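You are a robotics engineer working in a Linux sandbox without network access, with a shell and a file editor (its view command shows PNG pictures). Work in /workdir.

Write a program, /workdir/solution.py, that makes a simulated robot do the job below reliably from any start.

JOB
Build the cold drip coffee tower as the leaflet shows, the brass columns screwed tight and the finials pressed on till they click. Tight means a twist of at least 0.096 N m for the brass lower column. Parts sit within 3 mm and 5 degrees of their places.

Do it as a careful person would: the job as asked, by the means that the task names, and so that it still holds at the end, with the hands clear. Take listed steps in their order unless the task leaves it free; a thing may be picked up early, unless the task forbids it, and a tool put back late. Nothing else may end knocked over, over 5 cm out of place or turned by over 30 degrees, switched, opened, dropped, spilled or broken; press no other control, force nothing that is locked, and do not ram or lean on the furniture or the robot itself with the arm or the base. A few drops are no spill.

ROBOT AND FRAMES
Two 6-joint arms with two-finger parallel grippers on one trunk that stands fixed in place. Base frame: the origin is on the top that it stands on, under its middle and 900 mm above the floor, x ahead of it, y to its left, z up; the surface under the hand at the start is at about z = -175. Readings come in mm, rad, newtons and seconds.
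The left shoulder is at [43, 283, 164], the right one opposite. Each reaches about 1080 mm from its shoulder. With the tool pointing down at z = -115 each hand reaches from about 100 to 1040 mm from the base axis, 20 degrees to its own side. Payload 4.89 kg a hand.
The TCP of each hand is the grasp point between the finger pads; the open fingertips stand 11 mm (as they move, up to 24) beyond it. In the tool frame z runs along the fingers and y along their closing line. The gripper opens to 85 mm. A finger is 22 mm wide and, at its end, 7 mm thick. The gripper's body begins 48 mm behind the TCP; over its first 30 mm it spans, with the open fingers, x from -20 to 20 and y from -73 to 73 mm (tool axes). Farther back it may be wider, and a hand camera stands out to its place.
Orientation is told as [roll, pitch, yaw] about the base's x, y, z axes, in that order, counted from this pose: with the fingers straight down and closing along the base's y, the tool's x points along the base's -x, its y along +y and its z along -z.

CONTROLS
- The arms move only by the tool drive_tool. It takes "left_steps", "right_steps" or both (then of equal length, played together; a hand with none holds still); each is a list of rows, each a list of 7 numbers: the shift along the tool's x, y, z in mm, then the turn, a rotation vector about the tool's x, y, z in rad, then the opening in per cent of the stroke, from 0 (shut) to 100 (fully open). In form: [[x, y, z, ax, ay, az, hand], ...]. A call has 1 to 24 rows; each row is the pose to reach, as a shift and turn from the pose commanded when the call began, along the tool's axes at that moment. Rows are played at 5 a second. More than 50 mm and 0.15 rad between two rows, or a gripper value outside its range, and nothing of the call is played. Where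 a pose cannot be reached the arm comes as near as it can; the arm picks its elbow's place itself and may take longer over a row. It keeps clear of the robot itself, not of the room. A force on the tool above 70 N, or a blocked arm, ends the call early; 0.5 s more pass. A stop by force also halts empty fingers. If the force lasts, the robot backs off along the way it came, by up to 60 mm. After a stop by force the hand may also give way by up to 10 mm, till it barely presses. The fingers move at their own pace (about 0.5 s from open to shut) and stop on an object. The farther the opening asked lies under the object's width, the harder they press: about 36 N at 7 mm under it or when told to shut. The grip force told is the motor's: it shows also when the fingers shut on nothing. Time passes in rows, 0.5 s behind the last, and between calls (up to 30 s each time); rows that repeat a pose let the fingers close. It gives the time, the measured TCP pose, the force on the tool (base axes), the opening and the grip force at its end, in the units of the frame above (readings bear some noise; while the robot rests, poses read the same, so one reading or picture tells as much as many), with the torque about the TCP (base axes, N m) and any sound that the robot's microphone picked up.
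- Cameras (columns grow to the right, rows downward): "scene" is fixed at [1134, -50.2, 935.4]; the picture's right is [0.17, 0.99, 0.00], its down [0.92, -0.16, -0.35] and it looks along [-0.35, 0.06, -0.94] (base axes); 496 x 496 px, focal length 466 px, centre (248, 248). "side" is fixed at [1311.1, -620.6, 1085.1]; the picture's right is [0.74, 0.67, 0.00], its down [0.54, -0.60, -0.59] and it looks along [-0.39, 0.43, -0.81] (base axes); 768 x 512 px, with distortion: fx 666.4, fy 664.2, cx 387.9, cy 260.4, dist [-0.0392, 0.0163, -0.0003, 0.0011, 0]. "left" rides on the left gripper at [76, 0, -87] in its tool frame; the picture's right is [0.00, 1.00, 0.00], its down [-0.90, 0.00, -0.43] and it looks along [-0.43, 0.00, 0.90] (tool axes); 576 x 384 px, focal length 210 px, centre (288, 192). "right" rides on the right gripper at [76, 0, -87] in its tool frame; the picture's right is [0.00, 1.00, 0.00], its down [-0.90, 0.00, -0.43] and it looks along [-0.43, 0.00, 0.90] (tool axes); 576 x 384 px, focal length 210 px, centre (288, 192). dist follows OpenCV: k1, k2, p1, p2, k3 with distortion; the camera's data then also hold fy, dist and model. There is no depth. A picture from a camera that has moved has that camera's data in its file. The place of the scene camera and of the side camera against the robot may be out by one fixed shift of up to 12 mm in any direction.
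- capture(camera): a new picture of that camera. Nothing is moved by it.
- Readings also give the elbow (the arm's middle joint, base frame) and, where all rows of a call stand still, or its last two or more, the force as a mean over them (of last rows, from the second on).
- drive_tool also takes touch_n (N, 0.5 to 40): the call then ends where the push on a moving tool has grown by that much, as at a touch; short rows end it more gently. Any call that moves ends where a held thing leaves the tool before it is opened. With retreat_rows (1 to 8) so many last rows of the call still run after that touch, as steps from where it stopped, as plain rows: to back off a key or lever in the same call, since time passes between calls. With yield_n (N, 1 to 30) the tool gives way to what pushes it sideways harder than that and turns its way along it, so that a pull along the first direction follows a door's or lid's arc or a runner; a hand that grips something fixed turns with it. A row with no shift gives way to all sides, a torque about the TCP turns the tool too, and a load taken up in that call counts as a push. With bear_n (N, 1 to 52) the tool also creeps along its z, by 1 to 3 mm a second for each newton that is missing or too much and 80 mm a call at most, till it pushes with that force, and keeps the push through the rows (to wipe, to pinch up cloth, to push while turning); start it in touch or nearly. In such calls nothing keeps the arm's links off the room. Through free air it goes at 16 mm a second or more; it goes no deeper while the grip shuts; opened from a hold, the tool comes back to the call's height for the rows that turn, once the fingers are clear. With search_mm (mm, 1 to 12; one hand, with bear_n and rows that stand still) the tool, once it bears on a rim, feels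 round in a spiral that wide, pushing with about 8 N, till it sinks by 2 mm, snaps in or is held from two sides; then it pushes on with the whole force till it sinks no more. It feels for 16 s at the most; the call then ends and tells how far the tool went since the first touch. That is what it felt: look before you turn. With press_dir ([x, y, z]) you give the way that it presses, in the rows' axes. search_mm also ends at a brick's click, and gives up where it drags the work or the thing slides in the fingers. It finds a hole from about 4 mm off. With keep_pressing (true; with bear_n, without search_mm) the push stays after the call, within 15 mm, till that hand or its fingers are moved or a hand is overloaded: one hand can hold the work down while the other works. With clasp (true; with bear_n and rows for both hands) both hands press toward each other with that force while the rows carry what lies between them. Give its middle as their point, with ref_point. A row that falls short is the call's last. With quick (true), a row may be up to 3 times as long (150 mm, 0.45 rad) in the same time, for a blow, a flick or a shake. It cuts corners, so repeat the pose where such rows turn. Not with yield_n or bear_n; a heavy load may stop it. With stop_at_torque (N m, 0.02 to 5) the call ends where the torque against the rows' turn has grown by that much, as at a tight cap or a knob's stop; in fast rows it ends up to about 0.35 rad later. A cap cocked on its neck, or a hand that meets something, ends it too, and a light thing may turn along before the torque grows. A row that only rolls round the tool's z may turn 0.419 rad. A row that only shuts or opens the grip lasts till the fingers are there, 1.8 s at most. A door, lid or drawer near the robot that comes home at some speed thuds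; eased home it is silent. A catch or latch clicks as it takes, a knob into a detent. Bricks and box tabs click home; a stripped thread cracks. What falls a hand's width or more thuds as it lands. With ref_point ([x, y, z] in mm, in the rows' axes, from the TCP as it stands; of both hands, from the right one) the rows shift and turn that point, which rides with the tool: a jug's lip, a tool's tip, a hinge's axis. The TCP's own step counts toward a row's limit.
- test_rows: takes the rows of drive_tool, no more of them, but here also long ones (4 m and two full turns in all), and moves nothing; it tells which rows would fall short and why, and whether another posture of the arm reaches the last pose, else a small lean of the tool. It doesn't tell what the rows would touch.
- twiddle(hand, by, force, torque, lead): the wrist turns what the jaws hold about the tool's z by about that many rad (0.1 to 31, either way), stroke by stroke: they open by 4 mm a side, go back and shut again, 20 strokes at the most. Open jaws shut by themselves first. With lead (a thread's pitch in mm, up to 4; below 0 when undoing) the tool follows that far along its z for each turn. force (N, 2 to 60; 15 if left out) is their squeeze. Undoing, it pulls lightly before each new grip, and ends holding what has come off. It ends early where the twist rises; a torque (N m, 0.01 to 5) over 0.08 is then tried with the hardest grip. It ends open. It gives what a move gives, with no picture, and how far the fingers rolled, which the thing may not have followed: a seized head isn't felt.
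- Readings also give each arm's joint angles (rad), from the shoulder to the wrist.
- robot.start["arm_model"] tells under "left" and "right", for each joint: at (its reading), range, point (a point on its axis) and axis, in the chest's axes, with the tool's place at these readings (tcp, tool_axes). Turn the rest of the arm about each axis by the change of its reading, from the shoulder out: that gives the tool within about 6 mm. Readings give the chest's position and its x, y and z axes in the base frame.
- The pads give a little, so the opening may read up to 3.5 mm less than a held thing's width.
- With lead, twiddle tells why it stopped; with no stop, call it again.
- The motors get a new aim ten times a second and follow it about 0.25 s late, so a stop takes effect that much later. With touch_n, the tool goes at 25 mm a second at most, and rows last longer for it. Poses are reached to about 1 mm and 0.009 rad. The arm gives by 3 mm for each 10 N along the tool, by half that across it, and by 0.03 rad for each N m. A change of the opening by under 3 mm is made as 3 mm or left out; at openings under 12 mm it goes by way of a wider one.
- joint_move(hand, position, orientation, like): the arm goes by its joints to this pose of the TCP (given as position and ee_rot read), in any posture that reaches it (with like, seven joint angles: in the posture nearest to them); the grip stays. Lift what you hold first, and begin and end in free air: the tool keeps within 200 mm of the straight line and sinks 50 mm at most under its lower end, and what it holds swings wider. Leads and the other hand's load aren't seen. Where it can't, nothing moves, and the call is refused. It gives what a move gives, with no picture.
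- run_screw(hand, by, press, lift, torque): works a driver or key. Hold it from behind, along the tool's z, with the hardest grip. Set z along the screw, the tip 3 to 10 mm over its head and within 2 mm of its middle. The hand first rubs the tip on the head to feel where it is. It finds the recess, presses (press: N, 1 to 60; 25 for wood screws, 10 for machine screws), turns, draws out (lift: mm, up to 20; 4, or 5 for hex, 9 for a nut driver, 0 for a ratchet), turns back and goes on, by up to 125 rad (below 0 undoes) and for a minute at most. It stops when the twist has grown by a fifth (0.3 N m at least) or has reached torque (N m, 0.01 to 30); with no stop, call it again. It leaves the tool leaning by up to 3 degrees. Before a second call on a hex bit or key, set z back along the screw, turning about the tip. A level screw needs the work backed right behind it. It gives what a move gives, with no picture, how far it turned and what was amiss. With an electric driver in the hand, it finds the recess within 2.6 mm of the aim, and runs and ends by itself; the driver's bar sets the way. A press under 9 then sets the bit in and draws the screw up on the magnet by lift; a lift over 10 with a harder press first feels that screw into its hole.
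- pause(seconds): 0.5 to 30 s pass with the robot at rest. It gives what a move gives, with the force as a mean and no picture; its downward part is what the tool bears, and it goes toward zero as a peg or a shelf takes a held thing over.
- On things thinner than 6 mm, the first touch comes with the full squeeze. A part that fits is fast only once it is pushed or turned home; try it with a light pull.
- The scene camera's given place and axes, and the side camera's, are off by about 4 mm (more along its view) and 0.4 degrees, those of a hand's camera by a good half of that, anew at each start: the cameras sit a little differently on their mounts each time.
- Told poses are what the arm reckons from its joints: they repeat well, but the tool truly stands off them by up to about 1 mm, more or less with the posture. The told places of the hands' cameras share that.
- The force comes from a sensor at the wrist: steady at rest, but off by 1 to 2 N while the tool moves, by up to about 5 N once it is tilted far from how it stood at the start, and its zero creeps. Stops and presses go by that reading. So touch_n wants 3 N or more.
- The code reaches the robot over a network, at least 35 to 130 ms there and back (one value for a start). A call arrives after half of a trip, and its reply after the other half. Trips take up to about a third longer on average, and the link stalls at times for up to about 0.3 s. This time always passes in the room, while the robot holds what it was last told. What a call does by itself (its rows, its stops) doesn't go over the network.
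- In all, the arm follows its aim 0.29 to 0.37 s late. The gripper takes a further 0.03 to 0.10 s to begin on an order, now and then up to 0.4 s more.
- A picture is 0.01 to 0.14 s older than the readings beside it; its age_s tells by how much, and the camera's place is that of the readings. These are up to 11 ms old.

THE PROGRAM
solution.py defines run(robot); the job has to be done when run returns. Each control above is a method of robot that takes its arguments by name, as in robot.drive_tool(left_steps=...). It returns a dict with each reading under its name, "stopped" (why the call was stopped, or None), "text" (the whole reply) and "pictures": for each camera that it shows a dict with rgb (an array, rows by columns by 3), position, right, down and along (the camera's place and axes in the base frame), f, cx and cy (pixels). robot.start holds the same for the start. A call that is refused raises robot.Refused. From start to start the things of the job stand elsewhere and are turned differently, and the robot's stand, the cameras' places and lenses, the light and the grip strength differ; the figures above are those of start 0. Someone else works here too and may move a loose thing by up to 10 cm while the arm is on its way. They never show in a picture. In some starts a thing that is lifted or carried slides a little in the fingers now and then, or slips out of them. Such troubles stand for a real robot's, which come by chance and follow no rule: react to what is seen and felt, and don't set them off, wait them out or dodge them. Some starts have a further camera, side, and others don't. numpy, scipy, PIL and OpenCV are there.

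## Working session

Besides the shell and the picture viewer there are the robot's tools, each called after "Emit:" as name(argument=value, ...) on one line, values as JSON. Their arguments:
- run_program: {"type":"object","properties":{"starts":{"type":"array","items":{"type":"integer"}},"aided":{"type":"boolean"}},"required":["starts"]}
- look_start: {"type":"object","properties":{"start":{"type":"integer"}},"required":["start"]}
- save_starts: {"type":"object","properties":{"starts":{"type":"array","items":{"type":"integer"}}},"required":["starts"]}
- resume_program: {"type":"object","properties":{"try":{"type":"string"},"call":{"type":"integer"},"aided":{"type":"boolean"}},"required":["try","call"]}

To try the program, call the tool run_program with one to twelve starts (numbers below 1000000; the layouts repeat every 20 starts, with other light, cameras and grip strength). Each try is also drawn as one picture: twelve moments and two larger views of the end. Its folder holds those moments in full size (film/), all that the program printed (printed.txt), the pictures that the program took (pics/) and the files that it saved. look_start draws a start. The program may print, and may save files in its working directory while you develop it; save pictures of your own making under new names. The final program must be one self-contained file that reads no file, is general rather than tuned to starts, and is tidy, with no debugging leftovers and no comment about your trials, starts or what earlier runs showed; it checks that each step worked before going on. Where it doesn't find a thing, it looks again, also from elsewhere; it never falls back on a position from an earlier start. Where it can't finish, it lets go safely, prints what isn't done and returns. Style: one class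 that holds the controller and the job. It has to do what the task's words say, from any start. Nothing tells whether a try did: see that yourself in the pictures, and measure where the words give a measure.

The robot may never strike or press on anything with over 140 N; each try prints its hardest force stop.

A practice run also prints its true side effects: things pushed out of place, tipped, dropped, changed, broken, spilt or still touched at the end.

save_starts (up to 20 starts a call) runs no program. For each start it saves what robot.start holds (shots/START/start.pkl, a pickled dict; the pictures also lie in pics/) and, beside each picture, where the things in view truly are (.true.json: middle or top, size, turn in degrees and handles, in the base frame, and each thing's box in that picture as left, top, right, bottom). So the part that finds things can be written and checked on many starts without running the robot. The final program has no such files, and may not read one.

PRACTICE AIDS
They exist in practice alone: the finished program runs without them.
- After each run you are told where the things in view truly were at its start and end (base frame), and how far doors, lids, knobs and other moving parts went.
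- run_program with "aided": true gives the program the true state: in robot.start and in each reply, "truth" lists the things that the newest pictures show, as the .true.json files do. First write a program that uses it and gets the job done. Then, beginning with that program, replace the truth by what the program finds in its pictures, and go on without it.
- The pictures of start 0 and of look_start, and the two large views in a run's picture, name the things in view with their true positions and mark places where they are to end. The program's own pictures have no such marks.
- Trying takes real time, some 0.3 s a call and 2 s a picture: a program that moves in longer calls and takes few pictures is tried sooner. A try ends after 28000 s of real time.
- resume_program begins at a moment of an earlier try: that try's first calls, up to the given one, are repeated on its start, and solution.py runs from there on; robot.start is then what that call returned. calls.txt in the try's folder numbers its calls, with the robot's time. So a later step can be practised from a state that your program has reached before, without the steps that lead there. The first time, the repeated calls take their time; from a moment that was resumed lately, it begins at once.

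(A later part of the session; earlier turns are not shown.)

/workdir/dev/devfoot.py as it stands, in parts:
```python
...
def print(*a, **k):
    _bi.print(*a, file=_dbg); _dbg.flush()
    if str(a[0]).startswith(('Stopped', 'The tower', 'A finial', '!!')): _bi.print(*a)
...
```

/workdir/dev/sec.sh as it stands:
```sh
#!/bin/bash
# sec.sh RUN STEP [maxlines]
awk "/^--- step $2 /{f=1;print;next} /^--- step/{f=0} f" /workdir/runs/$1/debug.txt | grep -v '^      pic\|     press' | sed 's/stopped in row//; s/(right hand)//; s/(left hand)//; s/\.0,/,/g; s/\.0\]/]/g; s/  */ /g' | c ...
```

```bash
cd /workdir; dev/sec.sh 014_start155 10 60 | cut -c1-150; echo; dev/sec.sh 014_start163 7 50 | cut -c1-150;  echo; dev/sec.sh 014_start163 4 30 | cut -c1-150
```

```text
--- step 10 black column call 295 t 856.2 real 1232 cpu 166
 -- attempt 1 call 295
take black column [ 675.8 -305.3 -169.5] 0.82 yaw 0.0 lean 0 room 10.0 cost 0.0 None
 width 18.0 None
 held [ 0.4 0.1 71.1] was [ 0.5 -0. 71.1] tilt [-0. -0.2 0. ] 0.85 
carry black column yaw 0.0 room 12.0
 #303 drive_tool ['heard: thud']
!! dropped at [644.4, -93.9, 103] call 304
 -- attempt 2 call 306
 examined black column [ 675.5 -109.6 -34.9] tilt 150.7 az -51 bottom -78.6 trust 0.14 5 views
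 hunches [([552, -44, -161], 90, 0.36, 2)]
 examined black column [ 524.9 -40.1 -121.8] tilt 25.5 az -111 bottom -169.3 trust 0.14 5 views
 hunches [([674, -129, -161], 90, 0.46, 2), ([652, -132, -105], 0, 0.35, 3), ([663, -129, -145], 90, 0.36, 0)]
 examined black column [ 674.4 -134. -127.1] tilt 140.9 az -93 bottom -166.6 trust 0.37 2 views
 examined black column [ 650.5 -122.9 -104.3] tilt 11.7 az 92 bottom -153.6 trust 0.66 4 views
take black column [ 650.4 -132.9 -151.8] 0.76 yaw 0.79 lean 29 room -7.2 cost 20.9 None
 missed [-0.7 0.5 52. ] 19 : the force on the tool changed by as much as was asked; the commanded pose now lies on the row's line, as far along as the
 -- attempt 3 call 355
 examined black column [ 684.8 -125.1 -67.5] tilt 98.7 az -69 bottom -80.9 trust 0.16 5 views
 hunches [([552, -31, -161], 90, 0.37, 3), ([675, -99, -161], 90, 0.44, 2)]
 examined black column [ 523.7 2.4 -116.2] tilt 153.3 az -69 bottom -160.9 trust 0.09 5 views
 examined black column [ 649. -119.3 -118.9] tilt 3.7 az 67 bottom -167.9 trust 0.6 2 views
take black column [ 656.7 -113.1 -167.3] 0.37 yaw 0.81 lean 31 room -7.9 cost 21.1 None
 missed [-0.2 -0.6 63.1] 19 : the force on the tool changed by as much as was asked; the commanded pose now lies on the row's line, as far along as th
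 -- attempt 4 call 392
 examined black column [ 668.3 -115. -31.2] tilt 148.9 az -62 bottom -74.3 trust 0.14 5 views
 hunches [([568, 91, -161], 90, 0.38, 3)]
 examined black column [ 525.8 61.5 -111.7] tilt 7.2 az 124 bottom -160.9 trust 0.18 5 views
 hunches [([669, -131, -161], 90, 0.43, 1), ([661, -129, -145], 90, 0.4, 1), ([693, -247, -161], 90, 0.37, 0)]
 examined black column [ 654. -106. -113.7] tilt 35.9 az 83 bottom -158.2 trust 0.49 2 views
 examined black column [ 650.7 -122.6 -104.6] tilt 12.0 az 92 bottom -153.8 trust 0.57 4 views
take black column [ 650.6 -132.6 -152. ] 0.76 yaw 0.79 lean 28 room -7.5 cost 20.9 None
 missed [-0.4 0. 52. ] 19 : the force on the tool changed by as much as was asked; the commanded pose now lies on the row's line, as far along as the 
 -- attempt 5 call 441
 examined black column [ 675. -109.2 -34.5] tilt 152.3 az -50 bottom -78.8 trust 0.11 5 views
 hunches [([817, 59, -161], 90, 0.36, 3), ([671, -98, -145], 90, 0.35, 0)]
 examined black column [ 832.4 60.6 -164.9] tilt 90.0 az -176 bottom -173.7 trust 0.29 5 views
 examined black column [ 650.6 -122.8 -104.4] tilt 12.1 az 91 bottom -153.6 trust 0.66 4 views
take black column [ 650.2 -132.5 -151.8] 0.74 yaw 0.79 lean 28 room -7.3 cost 20.9 None
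 missed [-0.2 0.3 52.2] 18 : the force on the tool changed by as much as was asked; the commanded pose now lies on the row's line, as far along as the
 -- attempt 6 call 480
 examined black column [ 687.9 -123.9 -77.7] tilt 105.9 az -66 bottom -95.0 trust 0.16 5 views
 hunches [([552, -29, -161], 90, 0.36, 3), ([671, -98, -145], 90, 0.37, 1), ([674, -99, -161], 90, 0.37, 0)]
 examined black column [ 522.3 2.5 -113. ] tilt 152.5 az -70 bottom -157.4 trust 0.05 5 views
 examined black column [ 650.3 -122.9 -104.3] tilt 11.8 az 91 bottom -153.5 trust 0.61 4 views
take black column [ 650.3 -133.4 -151.7] 0.42 yaw -2.31 lean 28 room -6.9 cost 24.3 None
 missed [-0.3 0.1 51. ] 19 : the force on the tool changed by as much as was asked; the commanded pose now lies on the row's line, as far along as the
 -- attempt 7 call 517
 examined black column [ 677.7 -110.3 -34.7] tilt 141.3 az -73 bottom -74.5 trust 0.08 5 views
 hunches [([674, -99, -161], 90, 0.4, 1)]
 examined black column [ 649.4 -120. -114.6] tilt 5.5 az 89 bottom -163.7 trust 0.62 2 views
take black column [ 656.9 -118.8 -162.9] 0.44 yaw 0.84 lean 31 room -7.9 cost 21.1 None
 missed [-0.6 -0.5 59.5] 19 : the force on the tool changed by as much as was asked; the commanded pose now lies on the row's line, as far along as th
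 -- attempt 8 call 544
 examined black column [ 666.5 -111.8 -32. ] tilt 155.9 az -54 bottom -77.5 trust 0.13 5 views
 hunches []
 hunches [([660, -134, -121], 0, 0.37, 2), ([674, -128, -161], 90, 0.43, 1), ([663, -127, -145], 90, 0.38, 0)]
 examined black column [ 650.6 -122.6 -104.6] tilt 12.0 az 92 bottom -153.9 trust 0.7 3 views
take black column [ 650.8 -132.4 -152.1] 0.77 yaw 0.79 lean 28 room -7.5 cost 20.9 None
 missed [-0.9 0.2 52.1] 18 : the force on the tool changed by as much as was asked; the commanded pose now lies on the row's line, as far along as the

--- step 7 cup call 225 t 701.0 real 950 cpu 110
 -- attempt 1 call 225
take cup [ 723.5 339.4 -169.9] 0.91 yaw 0.0 lean 0 room 10.0 cost 0.0 None
 width 53.1 None
 held [ 0.9 0.1 57.2] was [ 0.9 0. 57.2] tilt [0. 0.1 0. ] 0.87 
carry cup yaw 0.0 room 12.0
 #233 drive_tool ['heard: thud']
!! dropped at [661.2, -76.3, 46.4] call 234
 -- attempt 2 call 236
 examined cup [650.8 -64.9 -67.5] tilt 89.0 az 170 bottom -94.4 trust 0.14 5 views
 hunches [([548, -72, -139], 55, 0.63, 40), ([684, -4, -19], 55, 0.39, 19), ([654, -3, -19], 55, 0.37, 20), ([691, -4, -20], 55, 0.42, 16), ([537, -23
 examined cup [ 547.4 -72.6 -143.9] tilt 53.1 az -103 bottom -175.2 trust 0.8 5 views
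take cup [ 551.4 -49.2 -161.6] 0.89 yaw 1.35 lean 52 room -5.3 cost 7.3 None
 missed [-0.2 -1.1 82.5] 11 : the force on the tool changed by as much as was asked; the commanded pose now lies on the row's line, as far along as th
 -- attempt 3 call 263
 hunches [([547, -72, -139], 55, 0.67, 42), ([503, 96, -143], 89, 0.42, 9), ([648, 171, -139], 55, 0.37, 3), ([592, -61, -127], 89, 0.41, 2), ([545, -
 examined cup [ 547.4 -72.4 -144. ] tilt 53.1 az -103 bottom -175.2 trust 0.77 5 views
take cup [ 551.9 -49.2 -161.7] 0.88 yaw 1.35 lean 52 room -5.3 cost 7.3 None
 missed [-0.1 -1.6 80.1] 11 : the force on the tool changed by as much as was asked; the commanded pose now lies on the row's line, as far along as th
 -- attempt 4 call 280
 hunches [([547, -72, -139], 55, 0.65, 36), ([601, 171, -143], 89, 0.4, 6), ([551, -85, -143], 89, 0.38, 6), ([502, 99, -143], 89, 0.41, 3), ([720, -1
 examined cup [ 547.6 -72.6 -144. ] tilt 53.1 az -103 bottom -175.3 trust 0.76 5 views
take cup [ 551.9 -49. -161.7] 0.87 yaw 1.34 lean 52 room -5.3 cost 7.3 None
 missed [ 0.3 -0.6 81.8] 11 : the force on the tool changed by as much as was asked; the commanded pose now lies on the row's line, as far along as th
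 -- attempt 5 call 297
 hunches [([547, -72, -139], 55, 0.64, 34), ([542, 152, -143], 89, 0.36, 7), ([503, 94, -143], 89, 0.42, 5), ([592, -62, -127], 89, 0.37, 1), ([643, -
 examined cup [ 547.6 -72.7 -143.9] tilt 53.0 az -103 bottom -175.3 trust 0.76 5 views
take cup [ 552.2 -49.2 -161.7] 0.88 yaw 1.34 lean 52 room -5.4 cost 7.3 None
 missed [-0.6 -1.5 78.1] 12 : the force on the tool changed by as much as was asked; the commanded pose now lies on the row's line, as far along as th
 -- attempt 6 call 314
 hunches [([547, -72, -139], 55, 0.65, 40), ([649, 169, -139], 55, 0.39, 7), ([505, 92, -143], 89, 0.35, 3), ([592, -89, -127], 89, 0.41, 1), ([546, -
 examined cup [ 547.7 -72.5 -143.9] tilt 53.0 az -103 bottom -175.3 trust 0.77 5 views
take cup [ 552.5 -49.5 -161.7] 0.9 yaw 1.35 lean 52 room -5.5 cost 7.3 None
 missed [-0.9 -1.8 77.3] 11 : the force on the tool changed by as much as was asked; the commanded pose now lies on the row's line, as far along as th
 -- attempt 7 call 331
 hunches [([548, -72, -139], 55, 0.65, 36), ([504, 92, -143], 89, 0.44, 6), ([592, -89, -127], 89, 0.41, 2), ([547, -67, -140], 180, 0.36, 0)]
 examined cup [ 547.6 -72.6 -143.8] tilt 52.9 az -103 bottom -175.2 trust 0.77 5 views
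take cup [ 551.9 -49.5 -161.6] 0.87 yaw 1.34 lean 52 room -5.3 cost 7.3 None
 missed [-0.1 -1. 81.2] 11 : the force on the tool changed by as much as was asked; the commanded pose now lies on the row's line, as far along as the
 -- attempt 8 call 348
 hunches [([547, -72, -139], 55, 0.65, 36), ([542, 150, -143], 89, 0.36, 8), ([503, 95, -143], 89, 0.43, 6), ([591, -61, -127], 89, 0.38, 1), ([545, -
 examined cup [ 547.6 -72.6 -143.8] tilt 53.0 az -103 bottom -175.1 trust 0.76 5 views
take cup [ 551.8 -49.2 -161.6] 0.89 yaw 1.34 lean 52 room -5.4 cost 7.3 None
 missed [ 0.5 -1.1 81.9] 10 : the force on the tool changed by as much as was asked; the commanded pose now lies on the row's line, as far along as th
 -- attempt 9 call 365
 hunches [([547, -72, -139], 55, 0.64, 38), ([503, 97, -143], 89, 0.39, 5), ([592, -88, -127], 89, 0.4, 2), ([616, 74, -139], 55, 0.37, 2), ([551, -82
 examined cup [ 547.5 -72.6 -143.9] tilt 53.0 az -103 bottom -175.2 trust 0.76 5 views
take cup [ 552.7 -49.1 -161.7] 0.91 yaw 1.34 lean 52 room -5.2 cost 7.3 None
 missed [-0.3 -1. 79.7] 11 : the force on the tool changed by as much as was asked; the commanded pose now lies on the row's line, as far along as the
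 -- attempt 10 call 382

--- step 4 carafe call 153 t 540.3 real 670 cpu 62
 -- attempt 1 call 153
take carafe [ 649.3 345.8 -169.9] 0.78 yaw 0.0 lean 0 room 10.0 cost 0.0 None
 width 42.4 None
 held [-0.5 -0.1 77.4] was [ 0.2 -0. 77.4] tilt [-0. -0.9 0. ] 0.92 
 #161 drive_tool [' 2 : the held thing left the tool; the commanded pose is now the measured one']
 -- attempt 2 call 163
 hunches [([649, 347, -137], 0, 0.93, 52), ([613, 189, -140], 90, 0.46, 7), ([645, 350, -137], 180, 0.42, 6), ([627, -7, -124], 90, 0.44, 5), ([630, 3
 examined carafe [ 649. 346.5 -138. ] tilt 0.0 az 77 bottom -170.5 trust 0.66 5 views
take carafe [ 649.5 346.7 -170.5] 0.7 yaw 0.0 lean 0 room 10.0 cost 0.0 None
 width 42.0 None
 held [-0.3 -0.2 77.4] was [-0.4 0. 77.4] tilt [ 0. -0.8 0. ] 0.87 
carry carafe yaw 0.26 room 7.0
 held [-0.3 -0.1 76.6] was [-0.3 -0.2 77.4] tilt [-0. -0.5 0. ] 0.98 
 tower [-0.5 -0.4 0. ] 0.0 0.87
 part base [ 659. -75.5 -173.9] [0.1 0. ] -2.92 0.81
 touch None [ 1. -0.2 1.1] [0.2, -0.4, -1.1]
 tower [-0.1 0.1 0. ] 0.002 0.87
 part carafe [ 659.1 -75.7 -153.9] [ 0.2 -0.3] 0.001 0.93
!! step 4 carafe took 2 attempts
```

```bash
cd /workdir; dev/sec.sh 014_start161 6 400 | grep -v hunches | head -60 | cut -c1-150
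```

```text
--- step 6 shelf call 193 t 600.1 real 754 cpu 72
 -- attempt 1 call 193
take shelf [ 636.1 187.6 -158.1] 0.93 yaw 0.49 lean 0 room 10.0 cost 1.0 None
 width 24.0 None
 held [ 0.3 -27.5 22.5] was [ 0.2 -28. 22.5] tilt [-0. 0.4 -0.3] 0.95 
carry shelf yaw 0.64 room 12.0
!! dropped at [669.7, -26.3, 25.2] call 203
 -- attempt 2 call 205
 examined shelf [682.4 -44.7 -69.2] tilt 9.3 az 113 bottom -81.7 trust 0.2 5 views
 examined shelf [706.1 12.5 24.3] tilt 77.9 az 136 bottom -47.3 trust 0.14 5 views
 examined shelf [ 842.5 176.7 -121.2] tilt 71.3 az -2 bottom -174.3 trust 0.46 5 views
 examined shelf [871.2 -25.5 -93.5] tilt 80.5 az 0 bottom -166.5 trust 0.34 4 views
 examined shelf [668. 23.7 -74.3] tilt 69.4 az -72 bottom -144.2 trust 0.19 5 views
 examined shelf [711.6 -68.7 54.5] tilt 73.8 az -92 bottom -17.1 trust 0.23 5 views
 examined shelf [ 624.4 91.8 -111.1] tilt 74.5 az 88 bottom -158.9 trust 0.41 5 views
 examined shelf [ 624.1 81.6 -133.9] tilt 53.4 az 88 bottom -175.0 trust 0.33 5 views
 examined shelf [ 684.4 -105.8 -42.2] tilt 78.5 az -67 bottom -91.5 trust 0.17 5 views
 examined shelf [ 688.2 -109.1 -60.4] tilt 83.8 az -73 bottom -123.2 trust 0.16 5 views
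 gone chamber [ 750. 153.7 -170.1]
 stock chamber [ 692.5 165.5 -170.1] 0.77
 examined shelf [ 753.9 -174.5 -132.6] tilt 48.9 az -90 bottom -168.9 trust 0.32 5 views
 examined shelf [ 715.7 -133. -64. ] tilt 68.5 az -7 bottom -133.6 trust 0.15 5 views
 examined shelf [848.3 211. -53.4] tilt 84.8 az 0 bottom -125.5 trust 0.34 4 views
 examined shelf [ 616.4 -163.9 -120. ] tilt 49.3 az -90 bottom -169.1 trust 0.23 5 views
 examined shelf [601.8 3.3 69.8] tilt 80.1 az -180 bottom -2.7 trust 0.19 5 views
 examined shelf [ 702.4 41.9 -126. ] tilt 60.4 az 129 bottom -174.1 trust 0.46 5 views
 examined shelf [ 672.8 -183.9 -103.8] tilt 88.4 az -90 bottom -174.2 trust 0.26 5 views
 examined shelf [ 677.9 -218.1 -52.7] tilt 58.4 az 80 bottom -100.4 trust 0.18 5 views
 examined shelf [711.7 -18.2 -90.5] tilt 76.0 az -145 bottom -136.7 trust 0.12 5 views
 examined shelf [ 497. -461.4 -84.8] tilt 80.7 az 1 bottom -138.2 trust 0.2 5 views
 examined shelf [ 489.8 -530.1 -124.1] tilt 53.8 az -85 bottom -171.6 trust 0.3 5 views
 examined shelf [ 576. -543. -48.8] tilt 90.4 az 76 bottom -121.2 trust 0.19 5 views
 examined shelf [ 737.3 147.9 -109.5] tilt 54.3 az -92 bottom -169.0 trust 0.0 5 views
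 examined shelf [960.1 547.6 -94.9] tilt 80.2 az 91 bottom -164.8 trust 0.32 4 views
 examined shelf [ 915.6 560.8 -119.6] tilt 80.1 az 0 bottom -164.2 trust 0.39 4 views
 examined shelf [606.9 105.2 -74.6] tilt 58.9 az -35 bottom -138.1 trust 0.2 5 views
 examined shelf [738.5 559.6 -96.2] tilt 78.8 az 17 bottom -163.1 trust 0.09 5 views
 examined shelf [724.3 554.4 -85.2] tilt 69.2 az 15 bottom -148.3 trust 0.1 5 views
 examined shelf [ 465.4 -282.9 -80.7] tilt 51.5 az 0 bottom -140.4 trust 0.17 5 views
 examined shelf [494.9 -78.8 -74.2] tilt 84.2 az 0 bottom -147.7 trust 0.22 5 views
 examined shelf [503.3 -93.5 -69.7] tilt 82.2 az 2 bottom -142.3 trust 0.18 5 views
 examined shelf [ 763.3 -722.2 -119.5] tilt 82.6 az 179 bottom -177.9 trust 0.13 5 views
 examined shelf [ 861.4 -728.4 -89.5] tilt 70.3 az 1 bottom -159.9 trust 0.16 5 views
 examined shelf [ 880.8 -705.9 -98.4] tilt 60.7 az 0 bottom -164.2 trust 0.19 5 views
 examined shelf [ 487.8 -753.5 -109.5] tilt 54.2 az -90 bottom -170.1 trust 0.07 5 views
 examined shelf [ 464.1 -769. -91.8] tilt 81.3 az -90 bottom -150.9 trust 0.56 5 views
take shelf [ 469.6 -759.4 -92.4] 0.0 yaw -0.13 lean 81 room 10.0 cost 1.4 None
 width 0.0 None
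 missed [ 0.1 0.2 -0.6] None
 -- attempt 3 call 608
 examined shelf [ 552.9 -1005. -58.1] tilt 66.9 az 4 bottom -125.7 trust 0.1 5 views
 examined shelf [ 352.5 -975.1 -104.7] tilt 74.7 az -90 bottom -176.2 trust 0.35 5 views
 examined shelf [ 345.8 -1006.4 -85.6] tilt 88.5 az 18 bottom -146.7 trust 0.21 5 views
 examined shelf [ 381.2 -751.5 -95.8] tilt 92.1 az -1 bottom -162.4 trust 0.27 5 views
 examined shelf [ 492.5 -770.1 -99.9] tilt 81.2 az -90 bottom -170.5 trust 0.59 5 views
take shelf [ 489.6 -762. -100.5] 0.0 yaw 0.05 lean 81 room 2.3 cost 5.6 None
 width 0.0 None
 missed [-0.3 -1.1 -0.1] None
 -- attempt 4 call 669
 examined shelf [ 625.1 -1002. -74.3] tilt 80.4 az -76 bottom -145.8 trust 0.2 5 views
```

```bash
cd /workdir; cat /tmp/slips.py; python3 /tmp/slips.py 2>&1 | tail -40
```

```text
import pickle,glob,numpy as np,re
for f in sorted(glob.glob('/workdir/runs/*/log.pkl')):
    try: st,log=pickle.load(open(f,'rb'))
    except Exception as e: print(f,'err'); continue
    prev=st; held=None
    for e in log:
        n,name,kw,r=e
        if name=='capture' and '_known' in r and r['_known']['held']: held=r['_known']['held'][0]
        if 'left the tool' in str(r.get('stopped')):
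            h='left' if 'left_steps' in kw else 'right'
            rows=kw.get(h+'_steps',[])
            print(f.split('/')[-2],n,h,'from',np.round(prev[h+'_position']),'at',np.round(r[h+'_position']),str(r['stopped'])[:22],'of',len(rows),'w',prev[h+'_gripper_width'],r.get('heard'))
        if name!='capture': prev=r
006_start0 31 right from [ 605. -255.  -85.] at [ 604. -255.   18.] stopped in row 4 (righ of 17 w 17.9 None
009_start1 33 right from [ 604. -254.  -66.] at [708.   9.   2.] stopped in row 16 (rig of 17 w 17.9 thud
010_start8 317 right from [ 664. -447. -141.] at [ 664. -447. -121.] stopped in row 3 (righ of 3 w 18.7 None
011_start116 73 right from [ 605. -475.  -65.] at [ 613. -116.   65.] stopped in row 17 (rig of 17 w 18.0 thud
012_start121 292 right from [ 486. -156. -149.] at [ 487. -155. -145.] stopped in row 1 (righ of 1 w 60.5 None
012_start130 353 right from [ 741. -366. -121.] at [ 552. -108.   70.] stopped in row 24 (rig of 24 w 18.7 thud
012_start130 566 right from [ 542. -114. -125.] at [ 549. -108.  -69.] stopped in row 24 (rig of 24 w 18.4 thud
013_start132 146 right from [ 605. -425.  -66.] at [ 605. -425.   56.] stopped in row 4 (righ of 17 w 17.9 None
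013_start132 250 left from [ 622.  219. -116.] at [627. 204.   6.] stopped in row 5 (left of 14 w 24.0 None
013_start137 204 left from [612. 274. -73.] at [612. 274. -65.] stopped in row 1 (left of 16 w 42.0 None
013_start140 38 right from [709.  -2. -13.] at [709.  -2.   9.] stopped in row 3 (righ of 7 w 0.0 None
014_start154 635 right from [ 782. -134. -109.] at [ 540. -146.  161.] stopped in row 18 (rig of 24 w 18.0 thud
014_start160 530 left from [ 531. -120. -145.] at [ 531. -120. -126.] stopped in row 2 (left of 2 w 22.0 None
014_start163 161 left from [650. 346. -92.] at [650. 346. -73.] stopped in row 2 (left of 2 w 42.4 None
```

View /workdir/runs/014_start161/film.png

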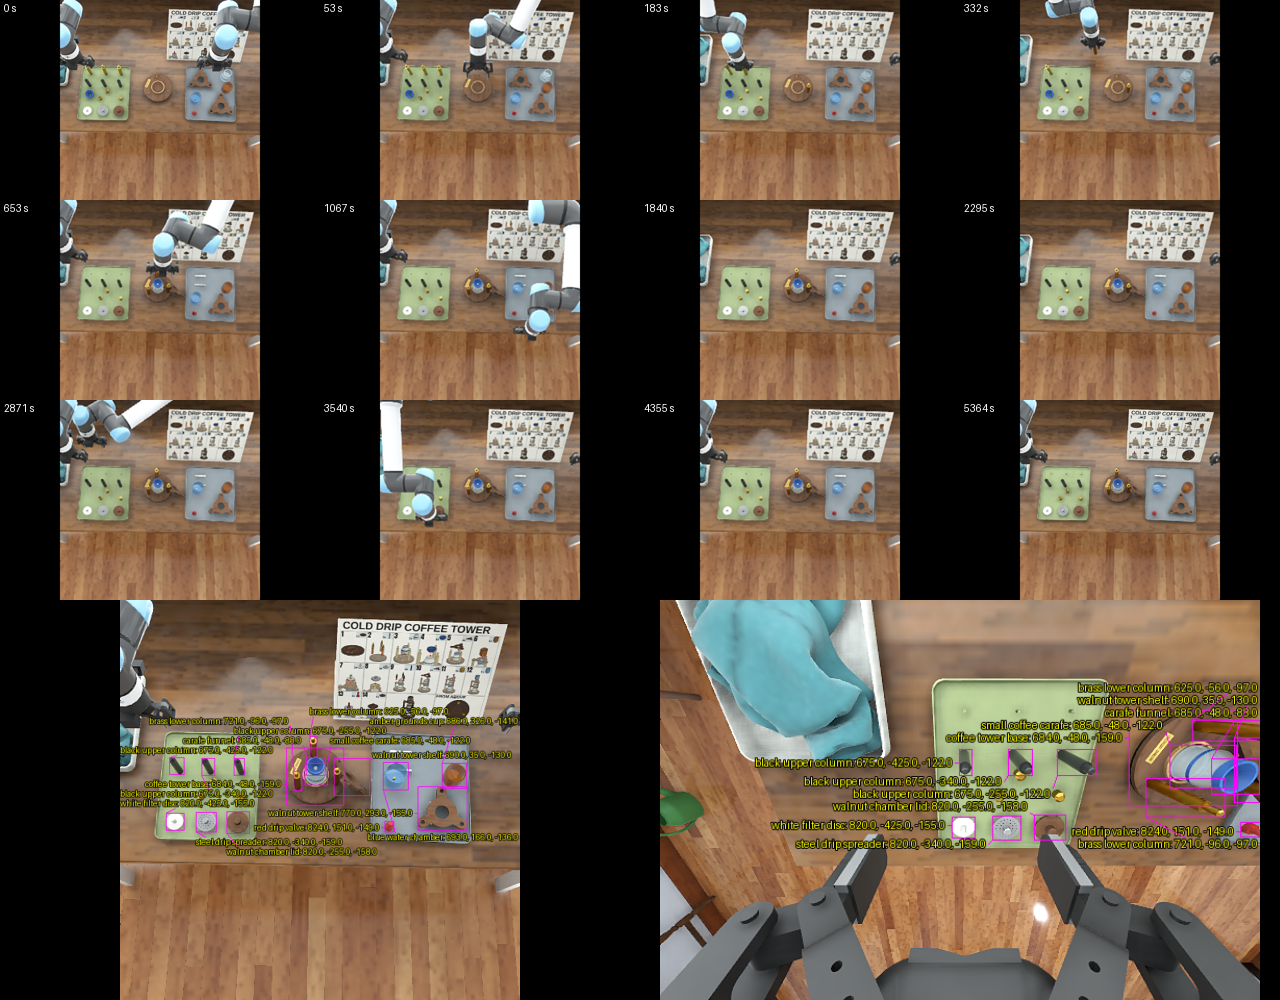

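```bash
cd /workdir; python3 - <<'EOF'
import glob,re
for f in sorted(glob.glob('runs/01[234]_*/debug.txt')):
    L=[l for l in open(f) if 'pic #' not in l and not l.startswith('      #')]
    seen=set()
    for i,l in enumerate(L):
        m=re.match(r'take (.*?) \[.*room (-?[\d.]+)',l)
        if m and float(m.group(2))<2.5:
            res=L[i+1].split()[0]+(' '+L[i+2].split()[0] if L[i+1].split()[0]=='width' else '')
            key=(m.group(1),round(float(m.group(2))),res)
            if key not in seen:
                seen.add(key); print(f.split('/')[1],m.group(1),m.group(2),res, L[i+1].split(']')[0][-16:].strip() if 'missed' in L[i+1] else '')
EOF
for s in 152:17 154:2 154:3 154:16 154:19 161:2 158:8; do dev/sec.sh 014_start${s%:*} ${s#*:} 100 | grep 'step\|attempt\|examined\|^take\|aside\|down\|missed\|left the' | cut -c1-130; done
```

```text
012_start121 filter 1.5 width held 
012_start121 filter 1.8 width missed 
012_start122 carafe -1.6 missed 78.4 -56.3 180.
012_start122 carafe -17.7 width missed 
012_start124 cup -20.9 missed 19.3  12.3 193.1
012_start124 cup -26.7 missed 15.8 -85.4 215.5
012_start124 cup -31.2 missed 13.6 -90.9 224.8
012_start126 carafe -1.2 missed 25.7 -94.7 168.6
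012_start126 carafe -1.2 width held 
012_start128 black column 2.1 missed 17.8 -46.4 253.9
013_start136 brass column -2.8 width missed 
013_start136 brass column -2.4 width held 
013_start136 cup -5.2 width held 
013_start140 funnel 2.3 width held 
014_start154 finial 2.2 width held 
014_start155 black column -7.2 missed [-0.7  0.5 52.
014_start155 black column -7.9 missed [-0.2 -0.6 63.1
014_start156 brass column -0.8 width held 
014_start157 brass column -4.0 missed [ 0.8  0.9 71.8
014_start161 shelf 2.3 width missed 
014_start161 shelf -39.2 width missed 
014_start161 shelf -44.5 width missed 
014_start163 brass column -2.0 width held 
014_start163 cup -5.3 missed [-0.2 -1.1 82.5
014_start163 cup -5.5 missed [-0.9 -1.8 77.3
--- step 17 chamber call 414 t 934.7 real 1335 cpu 93
 -- attempt 1 call 414
take chamber [ 737.7 133.4 -170.2] 0.12 yaw 0.0 lean 0 room 10.0 cost 0.0 None
 -- attempt 2 call 417
 examined chamber [ 802.5 206.5 -134.8] tilt 0.0 az 180 bottom -169.8 trust 0.86 5 views
take chamber [ 802.4 206.5 -169.8] 0.87 yaw 0.0 lean 0 room 10.0 cost 0.0 None
 -- attempt 3 call 440
 examined chamber [ 709.4 -103.8 39.4] tilt 72.7 az -91 bottom 4.8 trust 0.21 5 views
 examined chamber [ 770.1 147.3 -140.6] tilt 90.0 az 87 bottom -170.0 trust 0.73 5 views
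take chamber [ 767.1 112.4 -140.6] 0.81 yaw -1.63 lean 43 room 10.0 cost 7.3 None
aside [ 534.8 -96.2 -116.8] yaw -0.9 lean 47 part tilt 0.3 room 10.0 cost 1.2
 down [ 0.5 -0.4 1.4] 58.3
 -- attempt 4 call 477
 examined chamber [ 529.6 -89. -139.1] tilt 0.0 az 170 bottom -174.1 trust 0.89 5 views
take chamber [ 529.5 -88.6 -174.1] 0.9 yaw 0.0 lean 0 room 10.0 cost 0.0 None
!! step 17 chamber took 4 attempts
--- step 2 brass column call 48 t 179.7 real 262 cpu 26
 -- attempt 1 call 48
take brass column [ 605.7 -291.2 -169.6] 0.81 yaw 0.0 lean 0 room 10.0 cost 0.0 None
 -- attempt 2 call 59
 examined brass column [ 624.3 -220.3 -161.1] tilt 90.0 az 79 bottom -169.9 trust 0.77 5 views
take brass column [ 612.4 -277.4 -161.1] 0.8 yaw -1.77 lean 9 room 10.0 cost 38.0 None
aside [ 480.5 -266.4 -145.2] yaw -1.2 lean 9 part tilt 90.0 room 10.0 cost 66.9
 down [ 0.2 1.4 -0.6] 17.7
 -- attempt 3 call 85
 examined brass column [ 470.7 -238.7 -165.4] tilt 90.0 az 111 bottom -174.1 trust 0.8 5 views
take brass column [ 491.4 -293.2 -165.4] 0.85 yaw -1.21 lean 43 room 10.0 cost 15.0 None
aside [ 490.6 -239.9 -117.6] yaw 0.0 lean 47 part tilt 0.2 room 10.0 cost 0.7
 down [-0.6 1.1 -2.5] 17.7
 -- attempt 4 call 112
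 examined brass column [ 469.1 -239.2 -116. ] tilt 0.0 az -45 bottom -174.0 trust 0.87 5 views
take brass column [ 469.3 -239.1 -174. ] 0.42 yaw 0.0 lean 0 room 10.0 cost 0.0 None
!! step 2 brass column took 4 attempts
--- step 3 brass column call 143 t 453.9 real 592 cpu 80
 -- attempt 1 call 143
take brass column [ 605.6 -376.4 -169.6] 0.85 yaw 0.0 lean 0 room 10.0 cost 0.0 None
 -- attempt 2 call 154
 examined brass column [ 713.4 -17.3 -120.3] tilt 41.6 az 94 bottom -169.5 trust 0.07 5 views
 examined brass column [ 773.9 74.9 -165. ] tilt 90.0 az 85 bottom -173.7 trust 0.6 5 views
take brass column [ 768.4 17. -165. ] 0.74 yaw -1.65 lean 9 room 10.0 cost 35.5 None
aside [ 469.4 -157.1 -145.3] yaw 1.5 lean 9 part tilt 90.0 room 10.0 cost 67.2
 down [ 0.3 0.1 -0.2] 17.7
 -- attempt 3 call 193
 examined brass column [ 470.2 -150.3 -165.7] tilt 90.0 az -94 bottom -174.4 trust 0.76 5 views
take brass column [ 474.4 -91.9 -165.7] 0.8 yaw 1.51 lean 43 room 10.0 cost 14.7 None
aside [ 490.8 -179.6 -99.2] yaw 0.0 lean 47 part tilt 0.3 room 10.0 cost 0.8
 down [ 0.5 0.4 -2.7] 17.7
 -- attempt 4 call 220
 examined brass column [ 470. -179.2 -115.9] tilt 0.0 az -29 bottom -173.9 trust 0.87 5 views
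take brass column [ 470.1 -179. -173.9] 0.41 yaw 0.0 lean 0 room 10.0 cost 0.0 None
!! step 3 brass column took 4 attempts
--- step 16 finial call 471 t 1093.7 real 1615 cpu 146
 -- attempt 1 call 471
take finial [ 613.8 -335.1 -169.6] 0.9 yaw 0.0 lean 0 room 10.0 cost 0.0 None
 -- attempt 2 call 482
 examined finial [724.9 16.8 34.9] tilt 0.0 az 66 bottom 24.7 trust 0.0 5 views
 examined finial [ 731.8 -101.5 -164.6] tilt 90.0 az -149 bottom -173.9 trust 0.69 5 views
take finial [ 740.6 -95.9 -164.6] 0.85 yaw 0.54 lean 9 room 2.2 cost 15.4 None
aside [ 486.3 -150. -150.1] yaw 0.0 lean 60 part tilt 21.2 room 6.0 cost 19.2
 down [-0.9 1.3 -3.7] 18.9
 -- attempt 3 call 519
 examined finial [ 474.6 -149.6 -163.9] tilt 0.0 az 108 bottom -174.0 trust 0.81 5 views
take finial [ 474.5 -149.6 -174. ] 0.8 yaw 0.0 lean 0 room 10.0 cost 0.0 None
!! step 16 finial took 3 attempts
--- step 19 lid call 592 t 1308.8 real 1966 cpu 184
 -- attempt 1 call 592
take lid [ 821.1 -206.5 -169.6] 0.83 yaw 0.0 lean 0 room 10.0 cost 0.0 None
 -- attempt 2 call 604
 examined lid [664.3 -1. 96.5] tilt 0.0 az -159 bottom 83.8 trust 0.0 5 views
 examined lid [ 775.1 -145.7 -152.6] tilt 23.7 az 90 bottom -174.6 trust 0.75 5 views
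take lid [ 774.8 -150.2 -164.3] 0.88 yaw -0.12 lean 29 room 10.0 cost 11.0 None
aside [ 477. -150. -135.2] yaw 0.0 lean 17 part tilt 0.2 room 10.0 cost 0.1
 #635 drive_tool ['heard: thud', ' 18 : the held thing left the tool; the commanded pose is now the measured one']
 -- attempt 3 call 637
 examined lid [ 400. -231.8 -161.4] tilt 0.0 az -160 bottom -174.2 trust 0.79 5 views
take lid [ 400. -231.7 -174.2] 0.79 yaw 0.0 lean 0 room 10.0 cost 0.0 None
!! step 19 lid took 3 attempts
--- step 2 brass column call 48 t 175.4 real 263 cpu 27
 -- attempt 1 call 48
take brass column [ 604.7 -340.2 -170.1] 0.82 yaw 0.0 lean 0 room 10.0 cost 0.0 None
 -- attempt 2 call 59
 examined brass column [ 650. -16.2 -143.7] tilt 90.0 az -112 bottom -152.5 trust 0.59 5 views
take brass column [ 671.2 36.9 -143.7] 0.69 yaw 1.19 lean 43 room 7.0 cost 12.8 None
aside [ 548.2 -120.2 -136. ] yaw 0.0 lean 47 part tilt 0.2 room 10.0 cost 0.7
 down [-0.2 -0.6 22. ] 17.6
 -- attempt 3 call 83
 examined brass column [ 477.7 -76.4 -165.8] tilt 90.0 az -40 bottom -174.6 trust 0.67 5 views
take brass column [ 433. -39.8 -165.8] 0.74 yaw -0.69 lean 52 room 10.0 cost 14.5 None
aside [ 455.2 -169.9 -96.4] yaw -0.6 lean 38 part tilt 0.3 room 10.0 cost 1.4
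 down [ 0.2 -0.7 -0.3] 17.6
 -- attempt 4 call 109
 examined brass column [ 470.4 -180.7 -116.5] tilt 0.0 az -120 bottom -174.5 trust 0.85 5 views
take brass column [ 470.2 -180.7 -174.5] 0.38 yaw 0.0 lean 0 room 10.0 cost 0.0 None
!! step 2 brass column took 4 attempts
--- step 8 filter call 163 t 509.6 real 612 cpu 32
 -- attempt 1 call 163
take filter [ 827.9 -422. -170.6] 0.0 yaw 0.0 lean 0 room 10.0 cost 0.0 None
 -- attempt 2 call 166
 examined filter [ 740.8 -427.9 -154.6] tilt 0.0 az 87 bottom -170.6 trust 0.86 5 views
take filter [ 741.3 -428.1 -170.6] 0.86 yaw 0.0 lean 0 room 10.0 cost 0.0 None
 -- attempt 3 call 194
 examined filter [757.5 -54.9 -31.7] tilt 0.2 az 159 bottom -47.8 trust 0.79 5 views
!! step 8 filter took 3 attempts
```

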